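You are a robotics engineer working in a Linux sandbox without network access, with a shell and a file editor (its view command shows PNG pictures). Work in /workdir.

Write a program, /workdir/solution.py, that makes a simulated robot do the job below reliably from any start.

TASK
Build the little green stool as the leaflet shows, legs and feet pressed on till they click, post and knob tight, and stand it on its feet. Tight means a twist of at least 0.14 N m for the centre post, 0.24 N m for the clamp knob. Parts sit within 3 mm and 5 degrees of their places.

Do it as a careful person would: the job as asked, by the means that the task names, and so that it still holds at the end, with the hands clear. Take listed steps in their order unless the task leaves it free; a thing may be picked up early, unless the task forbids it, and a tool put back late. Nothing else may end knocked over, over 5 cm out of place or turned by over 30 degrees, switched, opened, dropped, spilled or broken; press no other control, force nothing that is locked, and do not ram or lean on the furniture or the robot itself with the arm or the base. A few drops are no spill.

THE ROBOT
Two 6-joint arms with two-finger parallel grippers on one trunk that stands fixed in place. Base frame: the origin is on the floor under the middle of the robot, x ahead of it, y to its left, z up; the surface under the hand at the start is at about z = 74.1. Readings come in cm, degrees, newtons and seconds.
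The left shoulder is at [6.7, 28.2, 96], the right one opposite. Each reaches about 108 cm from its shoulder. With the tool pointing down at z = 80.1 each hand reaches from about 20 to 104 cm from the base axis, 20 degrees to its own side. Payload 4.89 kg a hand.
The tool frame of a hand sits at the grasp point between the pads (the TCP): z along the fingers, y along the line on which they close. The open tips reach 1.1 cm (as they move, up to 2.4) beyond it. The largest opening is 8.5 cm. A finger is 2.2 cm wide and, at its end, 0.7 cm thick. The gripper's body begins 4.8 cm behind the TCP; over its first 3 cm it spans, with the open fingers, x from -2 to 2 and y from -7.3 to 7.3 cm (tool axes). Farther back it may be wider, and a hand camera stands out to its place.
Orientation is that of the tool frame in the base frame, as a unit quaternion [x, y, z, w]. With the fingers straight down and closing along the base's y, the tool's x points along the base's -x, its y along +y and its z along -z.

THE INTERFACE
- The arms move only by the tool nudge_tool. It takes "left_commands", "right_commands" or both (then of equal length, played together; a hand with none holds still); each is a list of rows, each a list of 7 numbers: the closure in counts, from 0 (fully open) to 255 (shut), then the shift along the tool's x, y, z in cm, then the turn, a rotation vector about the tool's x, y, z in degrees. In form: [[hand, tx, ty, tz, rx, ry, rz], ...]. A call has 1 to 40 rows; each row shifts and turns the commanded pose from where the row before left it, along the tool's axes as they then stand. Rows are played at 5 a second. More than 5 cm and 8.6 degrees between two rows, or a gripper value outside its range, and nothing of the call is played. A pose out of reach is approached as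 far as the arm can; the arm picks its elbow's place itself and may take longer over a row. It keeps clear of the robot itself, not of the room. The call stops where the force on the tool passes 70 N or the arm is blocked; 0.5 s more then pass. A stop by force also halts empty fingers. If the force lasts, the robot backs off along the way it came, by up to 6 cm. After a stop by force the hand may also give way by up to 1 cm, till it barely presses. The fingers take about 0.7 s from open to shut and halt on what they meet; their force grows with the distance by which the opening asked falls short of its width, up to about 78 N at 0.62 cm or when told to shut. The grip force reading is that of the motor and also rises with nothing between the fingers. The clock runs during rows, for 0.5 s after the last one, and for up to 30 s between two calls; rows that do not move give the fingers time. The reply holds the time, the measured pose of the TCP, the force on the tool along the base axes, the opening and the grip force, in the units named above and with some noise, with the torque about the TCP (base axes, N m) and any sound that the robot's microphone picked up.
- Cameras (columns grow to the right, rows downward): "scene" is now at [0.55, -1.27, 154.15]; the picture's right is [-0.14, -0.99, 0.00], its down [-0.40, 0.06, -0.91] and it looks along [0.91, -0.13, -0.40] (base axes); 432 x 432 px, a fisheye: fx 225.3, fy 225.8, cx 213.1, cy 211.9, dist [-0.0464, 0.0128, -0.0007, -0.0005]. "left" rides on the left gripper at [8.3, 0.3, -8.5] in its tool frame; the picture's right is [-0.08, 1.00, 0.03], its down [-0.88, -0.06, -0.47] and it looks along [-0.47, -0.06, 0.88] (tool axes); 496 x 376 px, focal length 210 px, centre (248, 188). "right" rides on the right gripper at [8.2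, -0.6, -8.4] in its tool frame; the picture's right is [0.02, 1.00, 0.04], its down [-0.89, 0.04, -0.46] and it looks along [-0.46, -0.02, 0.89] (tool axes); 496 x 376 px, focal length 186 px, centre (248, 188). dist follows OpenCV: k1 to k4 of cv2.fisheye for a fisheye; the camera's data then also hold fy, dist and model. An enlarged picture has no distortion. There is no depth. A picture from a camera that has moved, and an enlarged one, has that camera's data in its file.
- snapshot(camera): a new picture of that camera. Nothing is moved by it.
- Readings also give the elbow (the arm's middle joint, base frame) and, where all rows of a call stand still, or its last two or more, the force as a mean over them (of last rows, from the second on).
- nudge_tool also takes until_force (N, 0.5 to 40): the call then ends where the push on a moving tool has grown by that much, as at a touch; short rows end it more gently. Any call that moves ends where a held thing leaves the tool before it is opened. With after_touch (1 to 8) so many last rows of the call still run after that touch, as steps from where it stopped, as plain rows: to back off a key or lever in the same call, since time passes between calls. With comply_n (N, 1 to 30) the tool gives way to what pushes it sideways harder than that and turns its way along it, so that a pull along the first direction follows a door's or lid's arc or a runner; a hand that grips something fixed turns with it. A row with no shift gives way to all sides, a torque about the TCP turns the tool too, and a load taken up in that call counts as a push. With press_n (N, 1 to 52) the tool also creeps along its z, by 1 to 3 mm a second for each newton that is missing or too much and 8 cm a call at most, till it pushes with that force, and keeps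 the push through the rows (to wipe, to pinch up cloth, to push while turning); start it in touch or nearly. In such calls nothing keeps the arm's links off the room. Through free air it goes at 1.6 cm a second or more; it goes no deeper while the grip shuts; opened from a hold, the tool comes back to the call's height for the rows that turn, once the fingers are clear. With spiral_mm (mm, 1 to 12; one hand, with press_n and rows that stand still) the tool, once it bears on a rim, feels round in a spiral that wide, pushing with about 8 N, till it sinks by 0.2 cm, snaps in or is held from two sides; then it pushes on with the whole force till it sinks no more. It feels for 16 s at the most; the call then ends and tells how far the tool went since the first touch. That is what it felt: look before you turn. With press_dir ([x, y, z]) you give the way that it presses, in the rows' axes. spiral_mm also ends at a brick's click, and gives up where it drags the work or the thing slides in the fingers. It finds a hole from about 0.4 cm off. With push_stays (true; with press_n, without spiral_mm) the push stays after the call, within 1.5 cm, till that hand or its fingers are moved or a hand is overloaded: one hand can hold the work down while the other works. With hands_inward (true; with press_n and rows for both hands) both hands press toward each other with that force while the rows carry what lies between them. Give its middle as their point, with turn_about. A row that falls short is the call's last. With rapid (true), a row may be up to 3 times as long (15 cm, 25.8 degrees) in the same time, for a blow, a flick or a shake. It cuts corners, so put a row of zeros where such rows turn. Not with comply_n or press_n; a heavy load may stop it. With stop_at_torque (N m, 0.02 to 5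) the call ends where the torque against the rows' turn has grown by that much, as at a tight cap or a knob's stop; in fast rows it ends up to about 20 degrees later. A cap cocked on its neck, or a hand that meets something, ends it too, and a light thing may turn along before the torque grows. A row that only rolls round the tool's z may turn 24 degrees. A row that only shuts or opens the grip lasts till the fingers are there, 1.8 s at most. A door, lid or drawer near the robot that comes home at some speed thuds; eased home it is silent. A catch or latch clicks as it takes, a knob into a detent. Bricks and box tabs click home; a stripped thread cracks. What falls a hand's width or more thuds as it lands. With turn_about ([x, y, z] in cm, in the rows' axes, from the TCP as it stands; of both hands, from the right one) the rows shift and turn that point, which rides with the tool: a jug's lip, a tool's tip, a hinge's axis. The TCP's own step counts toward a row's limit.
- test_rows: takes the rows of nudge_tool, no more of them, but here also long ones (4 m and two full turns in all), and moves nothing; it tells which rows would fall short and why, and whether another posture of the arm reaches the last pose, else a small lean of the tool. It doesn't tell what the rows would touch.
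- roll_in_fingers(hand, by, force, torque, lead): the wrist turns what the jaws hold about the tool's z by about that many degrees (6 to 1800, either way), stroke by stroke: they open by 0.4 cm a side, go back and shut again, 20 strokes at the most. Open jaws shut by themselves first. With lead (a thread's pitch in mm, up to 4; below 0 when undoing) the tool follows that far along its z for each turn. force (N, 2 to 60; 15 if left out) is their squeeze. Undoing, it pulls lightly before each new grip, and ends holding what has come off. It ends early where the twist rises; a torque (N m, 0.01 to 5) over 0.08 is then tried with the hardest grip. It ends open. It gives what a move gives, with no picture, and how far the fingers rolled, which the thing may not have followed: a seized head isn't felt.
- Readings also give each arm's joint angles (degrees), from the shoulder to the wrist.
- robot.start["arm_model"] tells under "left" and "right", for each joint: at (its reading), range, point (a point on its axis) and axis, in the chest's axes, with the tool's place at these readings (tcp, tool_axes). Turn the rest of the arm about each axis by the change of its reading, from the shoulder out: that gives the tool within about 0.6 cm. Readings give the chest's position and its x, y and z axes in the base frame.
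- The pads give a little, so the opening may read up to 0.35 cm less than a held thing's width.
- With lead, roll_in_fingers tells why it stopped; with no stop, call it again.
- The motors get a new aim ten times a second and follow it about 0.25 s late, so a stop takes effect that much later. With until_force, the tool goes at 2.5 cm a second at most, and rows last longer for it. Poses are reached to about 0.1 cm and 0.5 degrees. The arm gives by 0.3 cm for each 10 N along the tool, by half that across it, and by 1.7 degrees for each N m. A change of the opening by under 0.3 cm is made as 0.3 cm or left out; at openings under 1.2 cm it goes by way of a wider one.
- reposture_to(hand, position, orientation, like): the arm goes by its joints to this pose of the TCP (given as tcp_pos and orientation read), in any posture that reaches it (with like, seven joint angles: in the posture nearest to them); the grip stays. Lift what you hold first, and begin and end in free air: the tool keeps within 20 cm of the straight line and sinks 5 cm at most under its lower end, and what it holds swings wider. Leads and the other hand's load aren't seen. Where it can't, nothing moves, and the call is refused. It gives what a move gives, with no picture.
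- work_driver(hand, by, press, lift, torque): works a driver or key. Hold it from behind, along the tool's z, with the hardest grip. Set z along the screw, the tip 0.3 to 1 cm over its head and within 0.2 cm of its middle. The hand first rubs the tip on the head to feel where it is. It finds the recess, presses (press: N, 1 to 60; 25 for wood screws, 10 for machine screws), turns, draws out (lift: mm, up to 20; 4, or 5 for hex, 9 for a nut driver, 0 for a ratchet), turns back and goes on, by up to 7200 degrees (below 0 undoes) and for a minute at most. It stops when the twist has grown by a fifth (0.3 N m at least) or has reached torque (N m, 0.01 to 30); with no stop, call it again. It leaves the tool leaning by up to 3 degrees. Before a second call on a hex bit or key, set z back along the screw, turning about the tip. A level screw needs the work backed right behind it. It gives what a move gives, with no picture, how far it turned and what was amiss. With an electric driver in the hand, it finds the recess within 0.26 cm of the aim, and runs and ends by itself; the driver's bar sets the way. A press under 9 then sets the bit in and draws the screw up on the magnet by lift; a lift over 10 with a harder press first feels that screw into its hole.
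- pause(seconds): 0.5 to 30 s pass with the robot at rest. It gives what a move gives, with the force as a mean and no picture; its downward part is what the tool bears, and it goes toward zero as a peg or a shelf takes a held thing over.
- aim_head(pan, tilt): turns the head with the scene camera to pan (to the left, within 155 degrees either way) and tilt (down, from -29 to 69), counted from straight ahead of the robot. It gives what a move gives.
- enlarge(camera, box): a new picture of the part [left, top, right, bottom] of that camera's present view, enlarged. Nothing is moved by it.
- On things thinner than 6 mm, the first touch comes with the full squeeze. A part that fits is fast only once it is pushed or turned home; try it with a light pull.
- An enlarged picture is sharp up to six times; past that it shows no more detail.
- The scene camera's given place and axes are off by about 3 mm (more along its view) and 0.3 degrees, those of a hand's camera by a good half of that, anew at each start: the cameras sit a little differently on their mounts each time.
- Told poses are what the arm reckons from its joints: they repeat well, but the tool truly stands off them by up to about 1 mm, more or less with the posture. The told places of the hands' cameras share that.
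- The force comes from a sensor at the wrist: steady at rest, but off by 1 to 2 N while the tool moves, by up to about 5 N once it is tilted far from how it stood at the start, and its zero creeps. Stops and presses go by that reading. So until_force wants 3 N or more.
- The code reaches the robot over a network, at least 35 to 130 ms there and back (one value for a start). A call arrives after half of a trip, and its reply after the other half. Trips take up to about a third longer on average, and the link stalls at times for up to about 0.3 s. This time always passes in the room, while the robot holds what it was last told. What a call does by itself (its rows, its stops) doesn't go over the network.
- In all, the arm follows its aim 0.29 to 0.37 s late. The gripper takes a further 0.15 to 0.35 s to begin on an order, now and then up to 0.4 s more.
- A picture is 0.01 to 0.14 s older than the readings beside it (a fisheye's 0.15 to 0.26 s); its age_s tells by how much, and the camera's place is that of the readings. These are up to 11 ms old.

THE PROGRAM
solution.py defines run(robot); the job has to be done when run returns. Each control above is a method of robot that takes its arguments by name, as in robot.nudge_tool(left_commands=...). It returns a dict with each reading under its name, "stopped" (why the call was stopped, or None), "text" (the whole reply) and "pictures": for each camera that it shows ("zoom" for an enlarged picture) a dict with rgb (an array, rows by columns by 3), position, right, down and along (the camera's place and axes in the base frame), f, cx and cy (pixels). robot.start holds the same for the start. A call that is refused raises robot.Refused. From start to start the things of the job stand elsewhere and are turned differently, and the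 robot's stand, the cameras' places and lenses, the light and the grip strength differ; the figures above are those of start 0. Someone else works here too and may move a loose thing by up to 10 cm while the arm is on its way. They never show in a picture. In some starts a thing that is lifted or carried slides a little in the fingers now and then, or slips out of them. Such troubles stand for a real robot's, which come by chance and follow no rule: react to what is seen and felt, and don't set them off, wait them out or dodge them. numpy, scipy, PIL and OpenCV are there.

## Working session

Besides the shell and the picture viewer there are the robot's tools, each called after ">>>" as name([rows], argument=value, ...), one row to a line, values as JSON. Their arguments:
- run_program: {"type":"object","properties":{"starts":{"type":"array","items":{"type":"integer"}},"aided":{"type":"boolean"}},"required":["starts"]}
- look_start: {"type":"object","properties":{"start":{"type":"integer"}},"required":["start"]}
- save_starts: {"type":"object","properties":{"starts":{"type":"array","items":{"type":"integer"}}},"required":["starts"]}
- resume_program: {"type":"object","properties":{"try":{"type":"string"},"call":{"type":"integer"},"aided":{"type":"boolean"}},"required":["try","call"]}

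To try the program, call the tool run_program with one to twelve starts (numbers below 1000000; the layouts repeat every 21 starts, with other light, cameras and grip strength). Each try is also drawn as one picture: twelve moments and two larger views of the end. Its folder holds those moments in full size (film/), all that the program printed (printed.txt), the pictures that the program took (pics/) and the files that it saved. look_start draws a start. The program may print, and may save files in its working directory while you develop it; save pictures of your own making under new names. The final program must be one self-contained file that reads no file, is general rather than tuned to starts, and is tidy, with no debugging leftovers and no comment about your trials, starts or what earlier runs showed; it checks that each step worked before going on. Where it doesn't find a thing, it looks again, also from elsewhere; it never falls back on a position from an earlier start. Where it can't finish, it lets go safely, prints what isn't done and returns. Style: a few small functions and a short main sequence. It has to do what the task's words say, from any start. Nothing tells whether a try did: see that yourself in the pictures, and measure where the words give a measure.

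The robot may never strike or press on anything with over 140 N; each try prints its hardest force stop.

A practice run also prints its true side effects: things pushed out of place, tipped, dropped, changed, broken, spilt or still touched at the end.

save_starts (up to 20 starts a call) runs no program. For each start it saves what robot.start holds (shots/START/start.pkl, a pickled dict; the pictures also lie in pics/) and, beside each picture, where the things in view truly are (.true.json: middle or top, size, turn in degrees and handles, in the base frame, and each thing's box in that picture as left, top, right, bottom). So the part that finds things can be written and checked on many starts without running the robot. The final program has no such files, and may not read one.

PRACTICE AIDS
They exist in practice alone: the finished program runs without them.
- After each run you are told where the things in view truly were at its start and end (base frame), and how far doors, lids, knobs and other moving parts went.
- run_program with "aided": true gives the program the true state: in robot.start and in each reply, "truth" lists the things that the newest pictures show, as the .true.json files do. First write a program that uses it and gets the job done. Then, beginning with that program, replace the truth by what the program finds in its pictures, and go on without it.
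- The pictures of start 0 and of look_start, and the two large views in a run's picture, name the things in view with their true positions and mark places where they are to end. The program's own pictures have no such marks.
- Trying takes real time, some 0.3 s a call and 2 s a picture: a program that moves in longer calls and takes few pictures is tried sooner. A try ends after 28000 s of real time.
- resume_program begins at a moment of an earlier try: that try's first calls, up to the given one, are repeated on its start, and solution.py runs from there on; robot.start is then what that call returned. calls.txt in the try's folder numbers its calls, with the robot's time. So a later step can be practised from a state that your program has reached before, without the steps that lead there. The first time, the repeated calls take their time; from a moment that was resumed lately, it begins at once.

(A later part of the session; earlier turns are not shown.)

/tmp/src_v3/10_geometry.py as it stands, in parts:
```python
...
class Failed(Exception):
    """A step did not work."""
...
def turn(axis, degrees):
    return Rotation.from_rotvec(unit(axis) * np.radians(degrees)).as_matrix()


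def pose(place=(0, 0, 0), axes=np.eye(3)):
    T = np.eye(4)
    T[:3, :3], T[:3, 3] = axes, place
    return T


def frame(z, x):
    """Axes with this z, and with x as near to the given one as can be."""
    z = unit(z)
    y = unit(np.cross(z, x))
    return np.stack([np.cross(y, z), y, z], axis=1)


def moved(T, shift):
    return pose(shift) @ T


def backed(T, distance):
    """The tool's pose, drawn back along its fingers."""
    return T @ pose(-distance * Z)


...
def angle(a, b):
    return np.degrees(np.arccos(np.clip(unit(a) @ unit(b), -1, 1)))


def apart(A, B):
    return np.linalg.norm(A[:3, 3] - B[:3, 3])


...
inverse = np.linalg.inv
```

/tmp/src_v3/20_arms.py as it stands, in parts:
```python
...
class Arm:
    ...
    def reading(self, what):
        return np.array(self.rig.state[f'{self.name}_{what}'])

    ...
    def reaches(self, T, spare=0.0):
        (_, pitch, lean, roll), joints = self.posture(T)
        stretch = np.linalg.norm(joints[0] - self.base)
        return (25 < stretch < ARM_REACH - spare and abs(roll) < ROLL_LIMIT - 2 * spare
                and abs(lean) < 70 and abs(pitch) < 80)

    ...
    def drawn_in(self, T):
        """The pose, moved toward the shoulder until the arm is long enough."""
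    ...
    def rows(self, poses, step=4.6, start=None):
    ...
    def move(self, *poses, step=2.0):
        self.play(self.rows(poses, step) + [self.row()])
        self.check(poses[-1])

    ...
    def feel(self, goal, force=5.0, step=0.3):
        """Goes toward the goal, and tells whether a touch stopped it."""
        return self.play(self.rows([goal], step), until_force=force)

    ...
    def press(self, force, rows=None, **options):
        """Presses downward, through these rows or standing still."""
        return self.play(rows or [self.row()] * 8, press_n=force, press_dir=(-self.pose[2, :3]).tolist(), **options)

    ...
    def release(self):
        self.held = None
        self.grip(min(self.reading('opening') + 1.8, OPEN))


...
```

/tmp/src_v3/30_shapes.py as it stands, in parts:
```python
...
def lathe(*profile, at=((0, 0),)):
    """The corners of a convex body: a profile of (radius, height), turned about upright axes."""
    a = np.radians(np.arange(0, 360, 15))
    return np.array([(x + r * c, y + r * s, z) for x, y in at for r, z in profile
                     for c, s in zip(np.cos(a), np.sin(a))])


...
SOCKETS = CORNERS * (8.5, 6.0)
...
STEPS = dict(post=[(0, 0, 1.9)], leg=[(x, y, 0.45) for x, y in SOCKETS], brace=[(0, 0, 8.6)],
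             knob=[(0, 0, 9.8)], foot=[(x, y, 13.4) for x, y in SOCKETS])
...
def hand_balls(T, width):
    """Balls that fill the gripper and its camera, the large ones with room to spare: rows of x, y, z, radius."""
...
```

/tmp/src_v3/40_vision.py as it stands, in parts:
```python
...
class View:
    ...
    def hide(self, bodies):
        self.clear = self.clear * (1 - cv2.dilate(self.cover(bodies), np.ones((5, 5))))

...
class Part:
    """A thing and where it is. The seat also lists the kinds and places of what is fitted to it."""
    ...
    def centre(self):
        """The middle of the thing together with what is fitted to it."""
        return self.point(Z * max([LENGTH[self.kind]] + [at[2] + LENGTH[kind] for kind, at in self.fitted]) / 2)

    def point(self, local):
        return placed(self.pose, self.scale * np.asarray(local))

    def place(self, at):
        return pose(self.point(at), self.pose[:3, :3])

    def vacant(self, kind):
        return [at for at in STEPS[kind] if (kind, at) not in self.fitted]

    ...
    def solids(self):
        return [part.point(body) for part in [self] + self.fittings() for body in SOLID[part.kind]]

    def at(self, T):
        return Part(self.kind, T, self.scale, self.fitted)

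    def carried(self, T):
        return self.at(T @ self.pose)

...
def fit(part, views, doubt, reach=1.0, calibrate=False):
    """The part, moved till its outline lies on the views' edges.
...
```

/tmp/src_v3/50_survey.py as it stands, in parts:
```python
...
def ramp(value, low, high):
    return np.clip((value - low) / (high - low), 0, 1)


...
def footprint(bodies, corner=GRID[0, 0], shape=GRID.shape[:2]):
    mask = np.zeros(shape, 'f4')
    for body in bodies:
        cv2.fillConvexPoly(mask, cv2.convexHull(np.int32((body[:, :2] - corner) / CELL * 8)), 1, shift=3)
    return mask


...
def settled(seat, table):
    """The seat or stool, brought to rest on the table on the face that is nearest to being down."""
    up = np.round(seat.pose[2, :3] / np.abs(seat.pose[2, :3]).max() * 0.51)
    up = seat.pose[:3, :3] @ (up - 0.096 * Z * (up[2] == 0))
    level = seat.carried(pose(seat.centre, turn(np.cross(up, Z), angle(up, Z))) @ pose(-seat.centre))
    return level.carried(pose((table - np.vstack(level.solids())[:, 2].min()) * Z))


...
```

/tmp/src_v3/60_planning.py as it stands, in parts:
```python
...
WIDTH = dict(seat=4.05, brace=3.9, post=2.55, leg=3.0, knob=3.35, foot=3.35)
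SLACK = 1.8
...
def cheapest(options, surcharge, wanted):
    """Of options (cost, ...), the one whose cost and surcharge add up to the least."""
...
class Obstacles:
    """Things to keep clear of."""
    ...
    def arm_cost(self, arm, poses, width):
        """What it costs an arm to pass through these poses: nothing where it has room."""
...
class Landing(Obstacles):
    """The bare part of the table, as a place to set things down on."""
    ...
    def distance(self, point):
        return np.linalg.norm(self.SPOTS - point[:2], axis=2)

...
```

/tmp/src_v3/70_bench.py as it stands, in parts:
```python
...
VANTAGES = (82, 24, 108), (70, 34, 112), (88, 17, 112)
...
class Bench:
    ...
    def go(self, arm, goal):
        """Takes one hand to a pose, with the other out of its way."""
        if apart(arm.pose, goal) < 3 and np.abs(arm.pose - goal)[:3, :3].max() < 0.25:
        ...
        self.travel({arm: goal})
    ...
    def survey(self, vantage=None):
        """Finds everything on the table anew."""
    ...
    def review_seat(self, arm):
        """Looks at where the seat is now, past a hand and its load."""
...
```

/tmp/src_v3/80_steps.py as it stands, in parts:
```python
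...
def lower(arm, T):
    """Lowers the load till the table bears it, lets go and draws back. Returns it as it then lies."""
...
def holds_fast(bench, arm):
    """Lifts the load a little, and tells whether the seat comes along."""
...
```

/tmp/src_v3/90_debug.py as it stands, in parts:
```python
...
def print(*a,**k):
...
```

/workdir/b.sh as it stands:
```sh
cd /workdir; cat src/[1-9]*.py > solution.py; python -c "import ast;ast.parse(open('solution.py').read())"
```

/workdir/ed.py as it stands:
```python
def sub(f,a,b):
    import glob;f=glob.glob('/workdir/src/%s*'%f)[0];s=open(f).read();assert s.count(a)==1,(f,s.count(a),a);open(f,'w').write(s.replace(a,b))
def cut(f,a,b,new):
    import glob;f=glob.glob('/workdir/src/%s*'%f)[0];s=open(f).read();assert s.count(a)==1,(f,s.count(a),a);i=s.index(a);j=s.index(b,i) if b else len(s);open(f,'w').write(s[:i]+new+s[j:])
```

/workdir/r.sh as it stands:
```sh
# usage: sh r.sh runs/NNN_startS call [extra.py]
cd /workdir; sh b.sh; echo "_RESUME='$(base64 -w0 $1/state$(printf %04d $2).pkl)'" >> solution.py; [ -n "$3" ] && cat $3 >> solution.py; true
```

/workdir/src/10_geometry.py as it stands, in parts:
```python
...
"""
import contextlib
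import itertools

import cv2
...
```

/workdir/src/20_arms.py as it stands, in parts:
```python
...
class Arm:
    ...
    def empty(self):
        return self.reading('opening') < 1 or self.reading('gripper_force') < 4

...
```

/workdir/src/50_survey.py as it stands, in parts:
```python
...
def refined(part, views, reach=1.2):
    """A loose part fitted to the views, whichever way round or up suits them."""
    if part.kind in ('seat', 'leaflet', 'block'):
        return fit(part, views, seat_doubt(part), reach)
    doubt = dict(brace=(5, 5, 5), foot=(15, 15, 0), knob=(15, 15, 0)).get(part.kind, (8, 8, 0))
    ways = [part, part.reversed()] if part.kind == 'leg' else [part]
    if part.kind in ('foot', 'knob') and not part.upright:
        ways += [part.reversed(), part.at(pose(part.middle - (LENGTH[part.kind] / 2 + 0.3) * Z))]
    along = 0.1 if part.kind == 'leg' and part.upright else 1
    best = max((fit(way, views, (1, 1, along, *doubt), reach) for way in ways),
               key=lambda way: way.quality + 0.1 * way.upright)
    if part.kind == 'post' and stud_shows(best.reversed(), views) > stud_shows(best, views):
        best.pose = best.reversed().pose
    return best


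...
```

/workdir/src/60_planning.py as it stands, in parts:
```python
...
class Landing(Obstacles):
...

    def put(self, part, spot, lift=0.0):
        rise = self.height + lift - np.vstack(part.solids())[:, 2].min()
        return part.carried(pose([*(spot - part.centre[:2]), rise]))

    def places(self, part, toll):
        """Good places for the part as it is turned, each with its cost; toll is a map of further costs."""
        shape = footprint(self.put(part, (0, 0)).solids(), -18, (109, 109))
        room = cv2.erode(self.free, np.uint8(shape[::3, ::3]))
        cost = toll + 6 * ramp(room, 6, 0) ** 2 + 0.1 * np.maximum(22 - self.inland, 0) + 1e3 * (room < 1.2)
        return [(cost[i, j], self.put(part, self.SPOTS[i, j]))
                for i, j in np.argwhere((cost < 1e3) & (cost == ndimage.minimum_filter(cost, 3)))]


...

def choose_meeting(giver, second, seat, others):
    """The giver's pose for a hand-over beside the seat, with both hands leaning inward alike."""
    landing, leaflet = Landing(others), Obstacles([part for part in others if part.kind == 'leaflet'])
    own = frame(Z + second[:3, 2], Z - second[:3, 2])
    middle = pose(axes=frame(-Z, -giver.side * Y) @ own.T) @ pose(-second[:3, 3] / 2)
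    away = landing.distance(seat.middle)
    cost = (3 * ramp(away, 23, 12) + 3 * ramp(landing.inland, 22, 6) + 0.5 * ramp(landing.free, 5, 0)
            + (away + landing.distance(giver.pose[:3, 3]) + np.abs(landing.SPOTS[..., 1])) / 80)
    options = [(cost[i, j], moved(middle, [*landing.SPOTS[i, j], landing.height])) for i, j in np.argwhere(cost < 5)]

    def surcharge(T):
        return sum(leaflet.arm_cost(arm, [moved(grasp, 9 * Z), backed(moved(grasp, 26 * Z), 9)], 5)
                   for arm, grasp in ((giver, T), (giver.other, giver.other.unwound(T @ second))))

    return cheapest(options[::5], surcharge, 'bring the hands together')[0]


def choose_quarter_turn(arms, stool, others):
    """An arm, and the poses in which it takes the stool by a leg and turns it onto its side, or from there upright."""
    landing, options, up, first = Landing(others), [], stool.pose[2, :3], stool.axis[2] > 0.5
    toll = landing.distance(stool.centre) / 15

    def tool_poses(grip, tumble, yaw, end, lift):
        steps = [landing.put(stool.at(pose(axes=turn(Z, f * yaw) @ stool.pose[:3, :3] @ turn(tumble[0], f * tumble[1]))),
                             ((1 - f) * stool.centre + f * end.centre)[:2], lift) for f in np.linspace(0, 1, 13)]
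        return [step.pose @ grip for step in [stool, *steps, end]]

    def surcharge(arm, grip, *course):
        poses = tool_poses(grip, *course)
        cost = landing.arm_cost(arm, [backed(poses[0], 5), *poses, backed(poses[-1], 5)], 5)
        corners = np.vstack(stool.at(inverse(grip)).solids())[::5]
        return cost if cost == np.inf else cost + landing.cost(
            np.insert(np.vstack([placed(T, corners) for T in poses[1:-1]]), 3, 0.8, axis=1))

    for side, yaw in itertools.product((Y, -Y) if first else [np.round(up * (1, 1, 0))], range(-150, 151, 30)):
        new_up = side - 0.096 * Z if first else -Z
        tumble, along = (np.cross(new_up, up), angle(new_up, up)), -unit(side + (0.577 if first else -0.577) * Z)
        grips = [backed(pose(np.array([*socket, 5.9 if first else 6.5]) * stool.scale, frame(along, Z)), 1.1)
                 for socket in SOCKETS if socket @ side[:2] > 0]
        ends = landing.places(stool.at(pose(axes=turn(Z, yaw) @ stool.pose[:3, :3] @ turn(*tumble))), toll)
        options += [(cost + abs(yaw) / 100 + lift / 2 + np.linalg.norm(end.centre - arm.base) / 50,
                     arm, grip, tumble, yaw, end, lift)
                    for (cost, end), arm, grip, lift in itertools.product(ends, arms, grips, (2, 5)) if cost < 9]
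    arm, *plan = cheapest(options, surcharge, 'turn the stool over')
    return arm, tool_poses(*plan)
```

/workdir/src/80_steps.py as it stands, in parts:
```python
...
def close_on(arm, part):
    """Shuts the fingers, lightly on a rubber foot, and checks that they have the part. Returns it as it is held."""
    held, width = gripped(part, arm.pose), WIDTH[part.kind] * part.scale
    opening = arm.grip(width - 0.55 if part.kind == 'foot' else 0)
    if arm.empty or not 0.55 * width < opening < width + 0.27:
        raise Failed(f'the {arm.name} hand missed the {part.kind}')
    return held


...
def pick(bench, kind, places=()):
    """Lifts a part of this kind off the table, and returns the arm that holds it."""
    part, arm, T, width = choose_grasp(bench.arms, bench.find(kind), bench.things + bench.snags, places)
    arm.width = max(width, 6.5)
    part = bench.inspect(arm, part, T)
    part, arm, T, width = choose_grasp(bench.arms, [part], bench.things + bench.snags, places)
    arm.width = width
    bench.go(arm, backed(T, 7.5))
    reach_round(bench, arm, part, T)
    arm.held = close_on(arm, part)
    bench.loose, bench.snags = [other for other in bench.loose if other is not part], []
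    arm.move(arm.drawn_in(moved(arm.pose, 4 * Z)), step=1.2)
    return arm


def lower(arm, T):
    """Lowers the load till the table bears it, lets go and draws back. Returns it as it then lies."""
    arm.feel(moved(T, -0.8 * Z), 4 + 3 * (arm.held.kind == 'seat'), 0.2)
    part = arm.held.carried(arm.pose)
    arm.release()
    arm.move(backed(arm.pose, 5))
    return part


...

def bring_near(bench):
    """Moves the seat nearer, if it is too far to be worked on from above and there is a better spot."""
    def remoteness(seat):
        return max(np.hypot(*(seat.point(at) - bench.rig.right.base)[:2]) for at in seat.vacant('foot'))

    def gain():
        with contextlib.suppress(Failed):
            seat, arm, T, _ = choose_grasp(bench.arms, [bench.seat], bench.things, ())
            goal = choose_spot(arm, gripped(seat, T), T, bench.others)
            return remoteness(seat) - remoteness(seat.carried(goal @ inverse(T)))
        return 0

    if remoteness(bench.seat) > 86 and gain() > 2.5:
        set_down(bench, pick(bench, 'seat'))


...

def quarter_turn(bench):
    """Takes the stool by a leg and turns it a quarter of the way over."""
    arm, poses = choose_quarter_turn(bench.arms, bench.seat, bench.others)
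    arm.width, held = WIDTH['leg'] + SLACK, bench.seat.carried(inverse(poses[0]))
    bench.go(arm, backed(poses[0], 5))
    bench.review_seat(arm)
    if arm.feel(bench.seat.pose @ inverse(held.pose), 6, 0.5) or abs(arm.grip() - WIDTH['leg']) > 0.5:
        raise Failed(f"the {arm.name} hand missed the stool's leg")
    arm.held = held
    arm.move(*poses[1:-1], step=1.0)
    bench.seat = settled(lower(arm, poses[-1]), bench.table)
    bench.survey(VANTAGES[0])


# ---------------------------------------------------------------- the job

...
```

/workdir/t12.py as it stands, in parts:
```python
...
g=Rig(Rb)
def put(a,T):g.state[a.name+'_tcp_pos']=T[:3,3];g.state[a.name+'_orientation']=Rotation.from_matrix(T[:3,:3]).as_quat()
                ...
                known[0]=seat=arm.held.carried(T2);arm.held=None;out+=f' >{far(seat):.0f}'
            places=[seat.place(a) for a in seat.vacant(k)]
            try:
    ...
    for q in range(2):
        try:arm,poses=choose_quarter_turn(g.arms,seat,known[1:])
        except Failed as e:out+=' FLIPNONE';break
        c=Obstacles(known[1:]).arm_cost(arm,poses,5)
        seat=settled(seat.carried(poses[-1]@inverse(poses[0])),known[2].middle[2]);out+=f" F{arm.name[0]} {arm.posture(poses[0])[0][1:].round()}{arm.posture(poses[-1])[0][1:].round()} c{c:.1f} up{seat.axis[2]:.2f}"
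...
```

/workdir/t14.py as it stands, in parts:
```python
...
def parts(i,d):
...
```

```bash
cd /workdir && python - <<'E'
from ed import *
cut('60','    def places(self, part, toll):','def choose_meeting','''    def room(self, part):
        """How much bare table there is round the part."""
        cells = np.vstack(part.solids())[:, :2] - self.SPOTS[0, 0]
        return ndimage.map_coordinates(self.free, cells.T[::-1], order=0).min()

    def places(self, parts, toll):
        """Spots for the first of these parts, with room for all of them, each with its cost; toll is a map of costs."""
        shape = footprint([body for part in parts for body in part.solids()], parts[0].centre[:2] - 30, (181, 181))
        room = cv2.erode(self.free, np.uint8(shape[::3, ::3]))
        cost = toll + 6 * ramp(room, 6, 0) ** 2 + 0.1 * np.maximum(22 - self.inland, 0) + 1e3 * (room < 1.2)
        chosen = (cost == ndimage.minimum_filter(cost, 3)) | ~(np.indices(cost.shape) % 4).any(0)
        return [(cost[i, j], self.SPOTS[i, j]) for i, j in np.argwhere((cost < 1e3) & chosen)]


def choose_spot(arm, held, start, others):
    """The pose of the tool that sets its load down, as near to upright as can be, in good reach of both arms."""
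    landing, options, (left, right) = Landing(others), [], arm.rig.arms
    up = held.axis * held.axis[2] - Z if 52 < angle(held.axis, -Z) < 142 else -held.axis * np.sign(held.axis[2])
    for yaw in range(0, 360, 10):
        axes = turn(Z, yaw) @ frame(up, X).T
        part = landing.put(held.carried(pose(axes=axes)), (0, 0))
        sockets = SOCKETS @ part.pose[:3, :2].T if held.kind == 'seat' else [0]
        toll = sum(weight * np.maximum(landing.distance(shoulder) - 84, 0)
                   for weight, shoulder in [(0.25, left.base)] + [(0.4, right.base - socket) for socket in sockets])
        toll += landing.distance(held.carried(start).centre) / 50 + angle(axes[:, 0], start[:3, 0]) / 150
        options += [(cost, moved(part.pose @ inverse(held.pose), [*spot, 0]))
                    for cost, spot in landing.places([part], toll)]
    return cheapest(options, lambda T: landing.arm_cost(arm, [moved(T, Z), moved(T, 5 * Z)], WIDTH[held.kind] + SLACK),
                    f'set the {held.kind} down')[0]


''')
cut('60','def choose_quarter_turn',None,'''def leg_grips(stool, side, lean):
    """Poses on the stool in which a hand holds a leg on this side, leaning toward the foot (1) or the seat (-1)."""
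    return [backed(pose(np.array([*socket, 6.2 + 0.3 * lean]) * stool.scale, frame(0.577 * lean * Z - side, Z)), 1.1)
            for socket in SOCKETS if socket @ side[:2] > 0]


def upper_side(stool):
    return np.round(stool.pose[2, :3] * (1, 1, 0))


def rolling(stool):
    """The stool in stages as it rolls from its side onto its feet, about the two that lie on the table."""
    pivot, axis = stool.point(15.45 * Z - upper_side(stool) * (10.05, 7.55, 0)), np.cross(Z, stool.axis)
    return [stool.carried(pose(pivot, turn(axis, a)) @ pose(-pivot)) for a in np.linspace(0, angle(stool.axis, -Z), 7)]


def guiding_cost(landing, arm, grip, stages):
    poses = [stage.pose @ grip for stage in stages]
    return landing.arm_cost(arm, [backed(poses[0], 5), *poses, backed(poses[-1], 5)], 5)


def choose_roll(arms, stool, landing):
    """The cost, the arm and the grip for rolling the stool onto its feet; the cost is infinite where that won't do."""
    stages = rolling(stool)
    if stool.upright or landing.room(stages[-1]) < 1:
        return np.inf, None, None
    return min(((guiding_cost(landing, arm, grip, stages), arm, grip)
                for arm in arms for grip in leg_grips(stool, upper_side(stool), 1)), key=lambda option: option[0])


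def choose_laying(arms, stool, landing):
    """An arm, a grip and the stages in which it lays the stool on its side, where it can be rolled onto its feet."""
    options, up, shares = [], stool.pose[2, :3], np.linspace(0, 1, 13)

    def shifted(turning, spot, lift):
        shift = np.append(spot - stool.centre[:2], 0)
        lifted = [stage.carried(pose(share * shift + lift * Z)) for share, stage in zip(shares, turning)]
        return [stool, *lifted, turning[-1].carried(pose(shift))]

    def surcharge(arm, grip, *course):
        stages = shifted(*course)
        cost = guiding_cost(landing, arm, grip, stages)
        for error in (-1.5 * X, 1.5 * X) if cost < np.inf else ():
            cost += choose_roll(arms, stages[-1].carried(pose(error)), landing)[0] / 2
        return cost if cost == np.inf else cost + landing.cost(
            np.insert(np.vstack([body[::5] for stage in stages[1:-1] for body in stage.solids()]), 3, 0.8, axis=1))

    for side, yaw in itertools.product((Y, -Y) if stool.upright else [upper_side(stool)], range(-150, 151, 30)):
        axis, size = np.cross(side - 0.096 * Z, up), angle(side - 0.096 * Z, up)
        turning = [landing.put(stool.at(pose(axes=turn(Z, share * yaw) @ stool.pose[:3, :3] @ turn(axis, share * size))),
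                               stool.centre[:2]) for share in shares]
        holds = [(arm, grip) for arm in arms for grip in leg_grips(stool, side, -1) if arm.reaches(stool.pose @ grip)]
        options += [(cost + abs(yaw) / 100 + lift / 2, *hold, turning, spot, lift)
                    for cost, spot in landing.places(rolling(turning[-1]), landing.distance(stool.centre) / 15)
                    for hold in holds for lift in (2, 5) if cost < 9]
    arm, grip, *course = cheapest(options, surcharge, 'turn the stool over')
    return arm, grip, shifted(*course)
''')
cut('80','def quarter_turn','# ---------------------------------------------------------------- the job','''def take_stool(bench, arm, grip):
    arm.width = WIDTH['leg'] + SLACK
    bench.go(arm, backed(bench.seat.pose @ grip, 5))
    bench.review_seat(arm)
    if arm.feel(bench.seat.pose @ grip, 6, 0.5) or abs(arm.grip() - WIDTH['leg']) > 0.5:
        raise Failed(f"the {arm.name} hand missed the stool's leg")
    arm.held = bench.seat.at(inverse(grip))


def quarter_turn(bench):
    """Takes the stool by a leg and lays it on its side, or rolls it from there onto its feet."""
    landing = Landing(bench.others)
    cost, arm, grip = choose_roll(bench.arms, bench.seat, landing)
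    if cost < 10:
        take_stool(bench, arm, grip)
        for stage, following in itertools.pairwise(rolling(bench.seat)):
            arm.press(9, arm.rows([following.pose @ grip], 0.8, stage.pose @ grip))
    else:
        arm, grip, stages = choose_laying(bench.arms, bench.seat, landing)
        take_stool(bench, arm, grip)
        arm.move(*(stage.pose @ grip for stage in stages[1:-1]), step=1.0)
        arm.feel(moved(stages[-1].pose @ grip, -0.8 * Z), 7, 0.2)
    let_go(bench, arm)
    bench.survey(VANTAGES[0])


''')
cut('80','def lower(arm, T):','def bring_near','''def let_go(bench, arm):
    """Leaves the load where it is and draws back."""
    part = arm.held.carried(arm.pose)
    if part.kind == 'seat':
        bench.seat = settled(part, bench.table)
    else:
        bench.loose.append(part)
    arm.release()
    arm.move(backed(arm.pose, 5))


def set_down(bench, arm):
    T = choose_spot(arm, arm.held, arm.pose, bench.things)
    bench.go(arm, moved(T, 2.5 * Z))
    arm.feel(moved(T, -0.8 * Z), 4 + 3 * (arm.held.kind == 'seat'), 0.2)
    let_go(bench, arm)


''')
s=open('t12.py').read()
a=s.index("        try:arm,poses=choose_quarter_turn");b=s.index("        c=Obstacles(known[1:])")
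s=s[:a]+'''        L=Landing(known[1:]);c,arm,grip=choose_roll(g.arms,seat,L);st=rolling(seat)
        if c>=10:
            try:arm,grip,st=choose_laying(g.arms,seat,L)
            except Failed as e:out+=' FLIPNONE';break
        poses=[x.pose@grip for x in st]
'''+s[b:]
open('t12.py','w').write(s)
E
sh b.sh; head -5 vt.py; time python t12.py
```

```text
import glob,json,sys,time
exec(''.join(open(f).read() for f in sorted(glob.glob('src/[1-8]*.py'))))
from ds import RUNS,truth,tablez,load,tile
np.set_printoptions(precision=2,suppress=True,linewidth=220)
NAMES={'stool leg':'leg','centre post':'post','clamp knob':'knob','rubber foot':'foot','cross brace':'brace','stool seat':'seat'}
26 >87 p:Lh<8!2.9 >87 l:Lh l:Lh l:Lh<9 l:Lh<12 b:R k:R 6s FLIPNONE 1s
27 >84 p:Lh<11 l:Lh l:Lh<8 l:LSET<44!4.3 l:LSET<44w6.4 b:R k:R 6s FLIPNONE 1s
28 >84 p:Lh l:L l:Lh l:Lh<8 l:Lh b:RSET k:R 11s FLIPNONE 1s
29 >91 p:Lh >91 l:L l:Lh l:Lh<8 l:Lh<12 b:R<19 k:R 3s FLIPNONE 0s
30 >84 p:Lh l:L<12 l:Lh l:Lh<8 l:Lh<8 b:R k:R 8s FLIPNONE 2s
31 p:Lh l:L<9 l:Lh l:Lh<31 l:Rh b:R k:R 11s Fr [ 18. 58. -69.][-10. -34. -72.] c0.1 up-0.10 Fr [ 14. 20. -55.][ 18. -58. -111.] c0.2 up-1.00 0s
32 >85 p:Lh l:Lh<8 l:Lh l:Lh<16 l:Lh<30w7.8 b:R k:L 8s FLIPNONE 1s
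33 >87 p:Lh >87 l:Lh l:Lh l:L<25 l:Lh<10!2.4 b:R k:L 4s FLIPNONE 1s
34 >87 p:Lh >87 l:L l:Lh<8 l:Lh<8 l:Lh b:R k:L 8s FLIPNONE 0s
35 >92 p:Lh >93 l:L l:Lh l:Lh l:Lh<19 b:R k:R 3s Fl [ -55. 29. -161.][ -6. -35. -80.] c0.3 up-0.10 Fl [ 12. 21. -59.][ 26. -56. -120.] c0.2 up-1.00 1s
36 >82 p:Lh l:Lh l:L<22 l:Lh l:Lh<16 b:R k:R 8s FLIPNONE 1s
37 >85 p:Lh<11!4.2 l:Lh l:Lh l:Lh<8 l:Lh<16 b:R k:L 8s Fr [ -56. 27. -163.][ -8. -35. -76.] c0.3 up-0.10 Fr [ 13. 21. -56.][ 20. -58. -113.] c0.2 up-1.00 0s
38 >83 p:Lh l:Lh l:Lh<8 l:Lh<21!1.7 l:Lh<30w6.4 b:R k:R 5s FLIPNONE 2s
39 >87 p:Lh<8 >87 l:Lh l:Lh<16 l:Lh l:Lh<32w7.8 b:R k:L 5s FLIPNONE 1s
40 >91 p:Lh >92 l:L l:L<22 l:Lh<16 l:LSET<44w7.8 b:R k:L 5s FLIPNONE 1s
41 >84 p:Lh l:L l:Lh l:Lh l:Lh b:R<10 k:R 4s FLIPNONE 1s
42 >84 p:Lh l:L l:Lh l:Lh l:Lh<8 b:R k:L 3s FLIPNONE 1s
43 >83 p:Lh l:Lh l:Lh l:Lh<8 l:Lh b:R k:R 4s FLIPNONE 1s
45 >95 p:Lh >85 l:L<12 l:Lh l:Lh!1.9 l:LSET<32w6.4 b:R k:L 10s FLIPNONE 1s
46 >83 p:Lh l:Lh l:Lh l:Lh l:Lh<9 b:R k:R 6s FLIPNONE 1s
real	2m23.001s
user	2m20.999s
sys	0m0.202s
```

```bash
cd /workdir && cp src/60_planning.py /tmp/60_roll.py && cp src/80_steps.py /tmp/80_roll.py && cat > t16.py <<'E'
from vt import *
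s=Part('seat',np.eye(4),1.0,tuple((k,at) for k in STEPS for at in STEPS[k]))
class P:
    def __init__(s,b):s.b=b
    def solids(s):return s.b
bodies=[b for b in s.solids() if not(np.linalg.norm(b.mean(0)[:2]-SOCKETS[0])<.1 and b[:,2].max()>8 and b[:,2].min()<1)]
ob=Obstacles([P(bodies)])
for lean in(-1,1):
  for tilt in (30,22):
    for h in(5.6,5.9,6.2,6.5,6.8):
        out=[]
        for skew in(0,15,20,25,30,35):
            T=backed(pose([8.5,6,h],turn(Z,skew)@frame(np.tan(np.radians(tilt))*lean*Z-Y,Z)),1.1)
            out.append(min(min(((B[:,:3]@H[:3]+H[3]).max(1)-B[:,3]).min() for H in ob.hulls) for B in [hand_balls(backed(T,d),4.8) for d in(0,1,2,4)]+[hand_balls(T,3)]))
        print(lean,tilt,h,np.array(out))
E
python t16.py
```

```text
-1 30 5.6 [0.33 0.33 0.34 0.34 0.33 0.34]
-1 30 5.9 [0.33 0.33 0.34 0.34 0.33 0.34]
-1 30 6.2 [0.23 0.23 0.23 0.23 0.13 0.13]
-1 30 6.5 [-0.07 -0.07 -0.07 -0.07 -0.07 -0.17]
-1 30 6.8 [-0.34 -0.34 -0.34 -0.34 -0.34 -0.37]
-1 22 5.6 [0.52 0.52 0.54 0.54 0.52 0.54]
-1 22 5.9 [0.52 0.52 0.54 0.54 0.52 0.54]
-1 22 6.2 [0.4  0.4  0.4  0.4  0.33 0.33]
-1 22 6.5 [0.1  0.1  0.1  0.1  0.1  0.03]
-1 22 6.8 [-0.2 -0.2 -0.2 -0.2 -0.2 -0.2]
1 30 5.6 [-0.62 -1.07 -1.3  -1.83 -1.72 -1.56]
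1 30 5.9 [-0.32 -0.82 -1.3  -1.82 -1.72 -1.56]
1 30 6.2 [-0.16 -0.79 -1.3  -1.52 -1.63 -1.68]
1 30 6.5 [-0.32 -0.79 -1.22 -1.22 -1.63 -1.56]
1 30 6.8 [-0.05 -0.79 -0.92 -1.04 -1.42 -1.53]
1 22 5.6 [-0.11 -0.49 -0.84 -1.36 -1.36 -1.73]
1 22 5.9 [ 0.07 -0.33 -0.84 -1.06 -1.16 -1.43]
1 22 6.2 [ 0.37 -0.33 -0.76 -0.76 -1.13 -1.13]
1 22 6.5 [ 0.37 -0.33 -0.46 -0.55 -0.83 -1.03]
1 22 6.8 [ 0.41 -0.16 -0.16 -0.53 -0.53 -0.91]
```

```bash
cd /workdir && python - <<'E'
from ed import *
cut('60','    def room(self, part):','        room = cv2.erode','''    def places(self, part, toll):
        """Good spots for the part as it is turned, each with its cost; toll is a map of further costs."""
        shape = footprint(part.solids(), part.centre[:2] - 18, (109, 109))
''')
sub('60','''        options += [(cost, moved(part.pose @ inverse(held.pose), [*spot, 0]))
                    for cost, spot in landing.places([part], toll)]''','''        options += [(cost, moved(part.pose @ inverse(held.pose), [*spot, 0]))
                    for cost, spot in landing.places(part, toll)]''')
sub('60','''    def put(self, part, spot, lift=0.0):
        rise = self.height + lift -''','''    def put(self, part, spot):
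        rise = self.height -''')
cut('60','def leg_grips',None,'''def rolling(stool, side):
    """The stool in stages as it rolls onto its feet, about the two that are not on this side."""
    pivot, axis = stool.point(15.45 * Z - side * (10.05, 7.55, 0)), np.cross(Z, stool.axis)
    return [stool.carried(pose(pivot, turn(axis, a)) @ pose(-pivot)) for a in np.linspace(0, angle(stool.axis, -Z), 6)]


def choose_quarter_turn(arms, stool, others):
    """How to lay the stool on its side, or to get it from there onto its feet.

    Returns an arm, its grip on a leg, and the stages through which it carries the stool and then rolls it.
    """
    landing, options, up, shares = Landing(others), [], stool.pose[2, :3], np.linspace(0, 1, 13)
    sides, height, lean, tilt = ((Y, -Y), 5.9, -0.577, 0.096) if stool.upright else ([np.round(up)], 6.3, 0.53, 0.36)

    def course(turning, rolled, shift, lift):
        return ([stage.carried(pose(share * shift + lift * Z)) for share, stage in zip(shares, turning)],
                [stage.carried(pose(shift)) for stage in rolled])

    def surcharge(arm, grip, *plan):
        carried, rolled = course(*plan)
        poses = [stage.pose @ grip for stage in [stool, *carried, *rolled]]
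        cost = landing.arm_cost(arm, [backed(poses[-1], 5), *poses[::-1], backed(poses[0], 5)], 5)
        return cost if cost == np.inf else cost + landing.cost(
            np.insert(np.vstack([body[::5] for stage in carried for body in stage.solids()]), 3, 0.8, axis=1))

    for side, yaw in itertools.product(sides, range(-150, 151, 30)):
        axis, size = np.cross(side - tilt * Z, up), angle(side - tilt * Z, up)
        axes = [turn(Z, share * yaw) @ stool.pose[:3, :3] @ turn(axis, share * size) for share in shares]
        turning = [landing.put(stool.at(pose(axes=R)), stool.centre[:2]) for R in axes]
        rolled = turning[-1:] if stool.upright else rolling(turning[-1], side)
        grips = [backed(pose(np.array([*socket, height]) * stool.scale, frame(lean * Z - side, Z)), 1.1)
                 for socket in SOCKETS if socket @ side[:2] > 0]
        options += [(cost + abs(yaw) / 100 + lift / 2, arm, grip, turning, rolled,
                     np.append(spot - rolled[-1].centre[:2], 0), lift)
                    for cost, spot in landing.places(rolled[-1], landing.distance(stool.centre) / 15) if cost < 9
                    for arm, grip, lift in itertools.product(arms, grips, (2, 5))]
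    arm, grip, *plan = cheapest(options, surcharge, 'turn the stool over')
    return arm, grip, *course(*plan)
''')
cut('80','def take_stool','# ---------------------------------------------------------------- the job','''def quarter_turn(bench):
    """Takes the stool by a leg and lays it on its side, or rolls it from there onto its feet."""
    arm, grip, carried, rolled = choose_quarter_turn(bench.arms, bench.seat, bench.others)
    arm.width = WIDTH['leg'] + SLACK
    bench.go(arm, backed(bench.seat.pose @ grip, 5))
    bench.review_seat(arm)
    if arm.feel(bench.seat.pose @ grip, 6, 0.5) or abs(arm.grip() - WIDTH['leg']) > 0.5:
        raise Failed(f"the {arm.name} hand missed the stool's leg")
    arm.held = bench.seat.at(inverse(grip))
    arm.move(*(stage.pose @ grip for stage in carried), step=1.0)
    arm.feel(moved(rolled[0].pose @ grip, -0.8 * Z), 7, 0.2)
    for stage, following in zip(rolled, rolled[1:]):
        arm.press(9, arm.rows([following.pose @ grip], 0.7, stage.pose @ grip))
    let_go(bench, arm)
    bench.survey(VANTAGES[0])


''')
s=open('t12.py').read()
a=s.index("        L=Landing(known[1:])");b=s.index("        poses=[x.pose")
s=s[:a]+'''        try:arm,grip,c1,c2=choose_quarter_turn(g.arms,seat,known[1:]);st=[seat]+c1+c2
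        except Failed as e:out+=' FLIPNONE';break
'''+s[b:]
s=s.replace("            places=[seat","            if FAST:known.remove([p for p in known if p.kind==k][0]);seat.fitted+=((k,at),);continue\n            places=[seat").replace("ims=[]","ims=[];import os;FAST=os.environ.get('F')")
open('t12.py','w').write(s)
E
sh b.sh; time F=1 python t12.py
```

```text
26 >87 >87 0s Fl [ -52. 35. -156.][ 25. -26. -137.] c0.3 up-0.10 Fl [ -10. 20. -118.][-22. -60. -65.] c0.2 up-1.00 1s
27 >84 0s Fl [ -55. 29. -161.][ 11. -34. -109.] c0.3 up-0.10 Fr [-16. -16. 137.][ 8. 62. 99.] c0.2 up-1.00 0s
28 >84 0s Fl [ -44. 46. -143.][ -3. -35. -86.] c0.2 up-0.10 Fr [ -9. -21. 113.][ 28. 58. 122.] c0.2 up-1.00 0s
29 >91 >91 0s Fl [ -58. 21. -167.][ -9. -35. -75.] c0.3 up-0.10 Fl [ 11. 20. -59.][ -1. -62. -89.] c0.1 up-1.00 0s
30 >84 0s Fr [ 46. -44. 34.][-2. 35. 86.] c0.1 up-0.10 Fr [ 9. -21. 65.][ 17. 61. 109.] c0.2 up-1.00 1s
31 0s Fr [ 44. -46. 37.][-1. 35. 88.] c0.1 up-0.10 Fr [ 9. -21. 67.][ 19. 60. 112.] c0.2 up-1.00 1s
32 >85 0s Fl [ -51. 38. -154.][-17. -32. -60.] c0.3 up-0.10 Fr [ -1. -22. 93.][ 2. 62. 92.] c0.2 up-1.00 0s
33 >87 >87 0s Fl [ -57. 25. -164.][ 14. -33. -115.] c0.3 up-0.10 Fl [ -1. 22. -94.][ -1. -62. -89.] c0.2 up-1.00 1s
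34 >87 >87 0s Fl [ -51. 38. -153.][ 24. -27. -135.] c0.3 up-0.10 Fr [-21. -7. 163.][-6. 62. 84.] c0.3 up-1.00 0s
35 >92 >93 0s Fr [ -55. 29. -162.][ 9. -34. -106.] c0.3 up-0.10 Fr [ 1. 22. -86.][ 35. -55. -131.] c0.2 up-1.00 1s
36 >82 0s Fr [ 48. 42. -32.][ -7. -35. -79.] c0.1 up-0.10 Fr [ 11. 20. -60.][ 8. -62. -100.] c0.2 up-1.00 0s
37 >85 0s Fl [ -55. 29. -162.][ 10. -34. -107.] c0.3 up-0.10 Fr [-16. -16. 135.][ 10. 62. 102.] c0.2 up-1.00 1s
38 >83 0s Fr [ 35. -52. 48.][ 3. 35. 95.] c0.2 up-0.10 Fr [ 6. -22. 74.][ 28. 58. 123.] c0.2 up-1.00 0s
39 >87 >87 0s Fl [ -56. 28. -163.][ 11. -34. -109.] c0.3 up-0.10 Fr [-16. -16. 136.][ 8. 62. 99.] c0.2 up-1.00 0s
40 >91 >92 0s Fl [ -57. 23. -166.][ 12. -34. -111.] c0.3 up-0.10 Fr [-16. -16. 138.][ 10. 62. 101.] c0.2 up-1.00 0s
41 >84 0s Fl [ -29. 55. -123.][ 28. -23. -143.] c0.2 up-0.10 Fl [ -13. 19. -125.][ -7. -62. -82.] c0.2 up-1.00 0s
42 >84 0s Fl [ -55. 29. -161.][ 9. -34. -106.] c0.3 up-0.10 Fl [ 2. 22. -85.][ 36. -54. -132.] c1.8 up-1.00 1s
43 >83 0s Fl [ -55. 30. -161.][-13. -33. -68.] c0.3 up-0.10 Fr [ -4. -22. 99.][ 10. 62. 102.] c0.2 up-1.00 0s
45 >95 >85 0s Fl [ -55. 28. -162.][ 9. -34. -106.] c0.3 up-0.10 Fr [-15. -17. 133.][ 7. 62. 98.] c0.2 up-1.00 0s
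46 >83 0s Fl [ -40. 49. -138.][ 19. -31. -124.] c0.2 up-0.10 Fr [-20. -11. 152.][ 31. 57. 125.] c0.3 up-1.00 0s
real	0m15.773s
user	0m15.739s
sys	0m0.110s
```

```bash
cd /workdir && python - <<'E'
from ed import *
sub('40','''    along = 0.1 if part.kind == 'leg' and part.upright else 1
    best = max((fit(way, views, (1, 1, along, *doubt), reach) for way in ways),
''','''    if part.kind == 'leg' and part.upright:  # Its lower end may be sunk in a hole.
        views = [copy.copy(view) for view in views]
        for view in views:
            view.hide([part.middle + lathe((2, -7.5), (2, -4.2))])
    best = max((fit(way, views, (1, 1, 1, *doubt), reach) for way in ways),
''')
sub('10','import contextlib\n','import contextlib\nimport copy\n')
sub('80','''    arm.move(arm.drawn_in(moved(arm.pose, 4 * Z)), step=1.2)
    return arm
''','''    for at in bench.seat.vacant(kind) if places else ():
        if apart(part.pose, bench.seat.place(at)) < 1.5 and holds_fast(bench, arm):
            bench.seat.fitted += ((kind, at),)
            arm.release()
            raise Failed(f'the {kind} was taken for loose, but it is fast in its place')
    arm.move(arm.drawn_in(moved(arm.pose, 4 * Z)), step=1.2)
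    return arm
''')
sub('80','''    opening = arm.grip(width - 0.55 if part.kind == 'foot' else 0)
    if arm.empty''','''    for wanted in (width + 0.2, width - 0.6, width - 0.6) if part.kind == 'foot' else (0,):
        opening = arm.grip(wanted)
    if arm.empty''')
sub('20',"self.reading('gripper_force') < 4","self.reading('gripper_force') < 3")
E
sh b.sh; cat t6.py | head -40; sh r.sh runs/022_start40 527
```

```text
from vt import *
import pickle
def truemid(p):return p.middle+(p.axis*.95*p.scale if p.kind=='post' else 0)
def world(r,verbose=True):
    C,sv,cal,close,th,t=dataset(r);z=tablez(th);t0=time.time()
    s=Survey(sv,74,1).guesses('seat')[0][1];s=fit(s,sv,[2,2,1,0,0,5],1.5,True);s=fit(s,sv+cal,[2,2,1,0,0,5],1,True);dz=s.pose[2,3]-z
    s.pose[2,3]=z;s=fit(s,sv+cal,ON_TABLE,.6,True);out=f"{r[-2:]}"
    known=[s];S=Survey(sv,z,s.scale)
    with S.without([s]):known+=S.surroundings(s.middle)
    le,ta,tray,bl=known[1:]
    out+=f" {np.round((le.middle-s.middle)[:2])}"
    known+=S.find_loose(s,known[1:],[])
    for k,n in(('brace',1),('leg',4),('post',1),('knob',1),('foot',4)):
        f=[p for p in known if p.kind==k]
        tr=[np.array(u['centre']) for u in th if NAMES.get(u['name'])==k]
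        e=max([min([np.linalg.norm(truemid(p)-c) for p in f]+[99]) for c in tr]+[0])
        out+=f" |{k[:3]} "+(f"e{e:.1f} " if tr else '')+(f"q{min(p.quality for p in f):.2f}" if len(f)>=n else 'MISS')
    if verbose:print(out,'%.0fs'%(time.time()-t0),flush=True)
    return C,sv,cal,close,th,known
if __name__=='__main__':
  ims=[];W={}
  for r in RUNS:
    C,sv,cal,close,th,known=world(r);W[r]=([(p.kind,p.pose,p.scale) for p in known],{n:c.error for n,c in C.items()})
    if r[-2:] in sys.argv[1:]:ims+=[draw(v,known,False) for v in dataset(r)[1]]
  pickle.dump(W,open('/tmp/W.pkl','wb'))
  if ims:cv2.imwrite('/tmp/m.png',tile(ims,4))Traceback (most recent call last):
  File "<stdin>", line 2, in <module>
  File "/workdir/ed.py", line 2, in sub
    import glob;f=glob.glob('/workdir/src/%s*'%f)[0];s=open(f).read();assert s.count(a)==1,(f,s.count(a),a);open(f,'w').write(s.replace(a,b))
                                                                             ^^^^^^^^^^^^^
AssertionError: ('/workdir/src/40_vision.py', 0, "    along = 0.1 if part.kind == 'leg' and part.upright else 1\n    best = max((fit(way, views, (1, 1, along, *doubt), reach) for way in ways),\n")
```

>>> resume_program(try="022_start40", call=527, aided=true)

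```text
start 40: the program ran to its end; ended at 1133 s after 109 calls; force stops 1, the hardest at 89 N; side effects: none; picture: runs/023_start40/film.png
truly, at the start (base frame, cm): stool seat middle [87.8, -5.3, 75.9], turned -109.0 degrees; cross brace middle [87.0, -34.5, 75.8], turned -20.0 degrees; centre post middle [75.4, 22.9, 76.1], turned -52.0 degrees; stool leg middle [85.9, 30.2, 82.2], turned 153.0 degrees; stool leg middle [84.0, 35.8, 76.4], turned -177.0 degrees; stool leg middle [105.8, 25.2, 75.6], turned -106.0 degrees; stool leg middle [102.7, 32.6, 81.4], turned -146.0 degrees; clamp knob middle [89.1, 14.6, 75.7], turned 178.0 degrees; rubber foot middle [73.3, -24.9, 75.9], turned 84.0 degrees; rubber foot middle [67.1, -41.1, 75.9], turned 74.0 degrees; rubber foot middle [72.0, -30.1, 75.9], turned 117.0 degrees; rubber foot middle [70.2, -34.9, 75.9], turned 66.0 degrees; stool brace insert middle [80.5, -36.2, 74.7], turned -104.0 degrees; stool leg insert middle [85.5, 25.3, 75.6], turned -89.0 degrees
truly, at the end (base frame, cm): stool seat middle [85.4, -9.6, 88.2], turned -150.0 degrees; cross brace middle [85.4, -9.5, 80.5], turned 30.0 degrees; stool leg middle [74.8, -8.6, 82.1], turned 116.0 degrees; stool leg middle [80.9, -19.2, 82.1], turned 139.0 degrees; stool leg middle [89.9, 0.1, 82.1], turned -139.0 degrees; rubber foot middle [89.9, 0.1, 75.1], turned -55.0 degrees; rubber foot middle [74.8, -8.6, 75.1], turned 120.0 degrees; rubber foot middle [80.9, -19.2, 75.1], turned 28.0 degrees
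Mishap: the right hand missed the stool's leg.
Mishap: the right hand missed the stool's leg.
The stool is built and stands on its feet.
```

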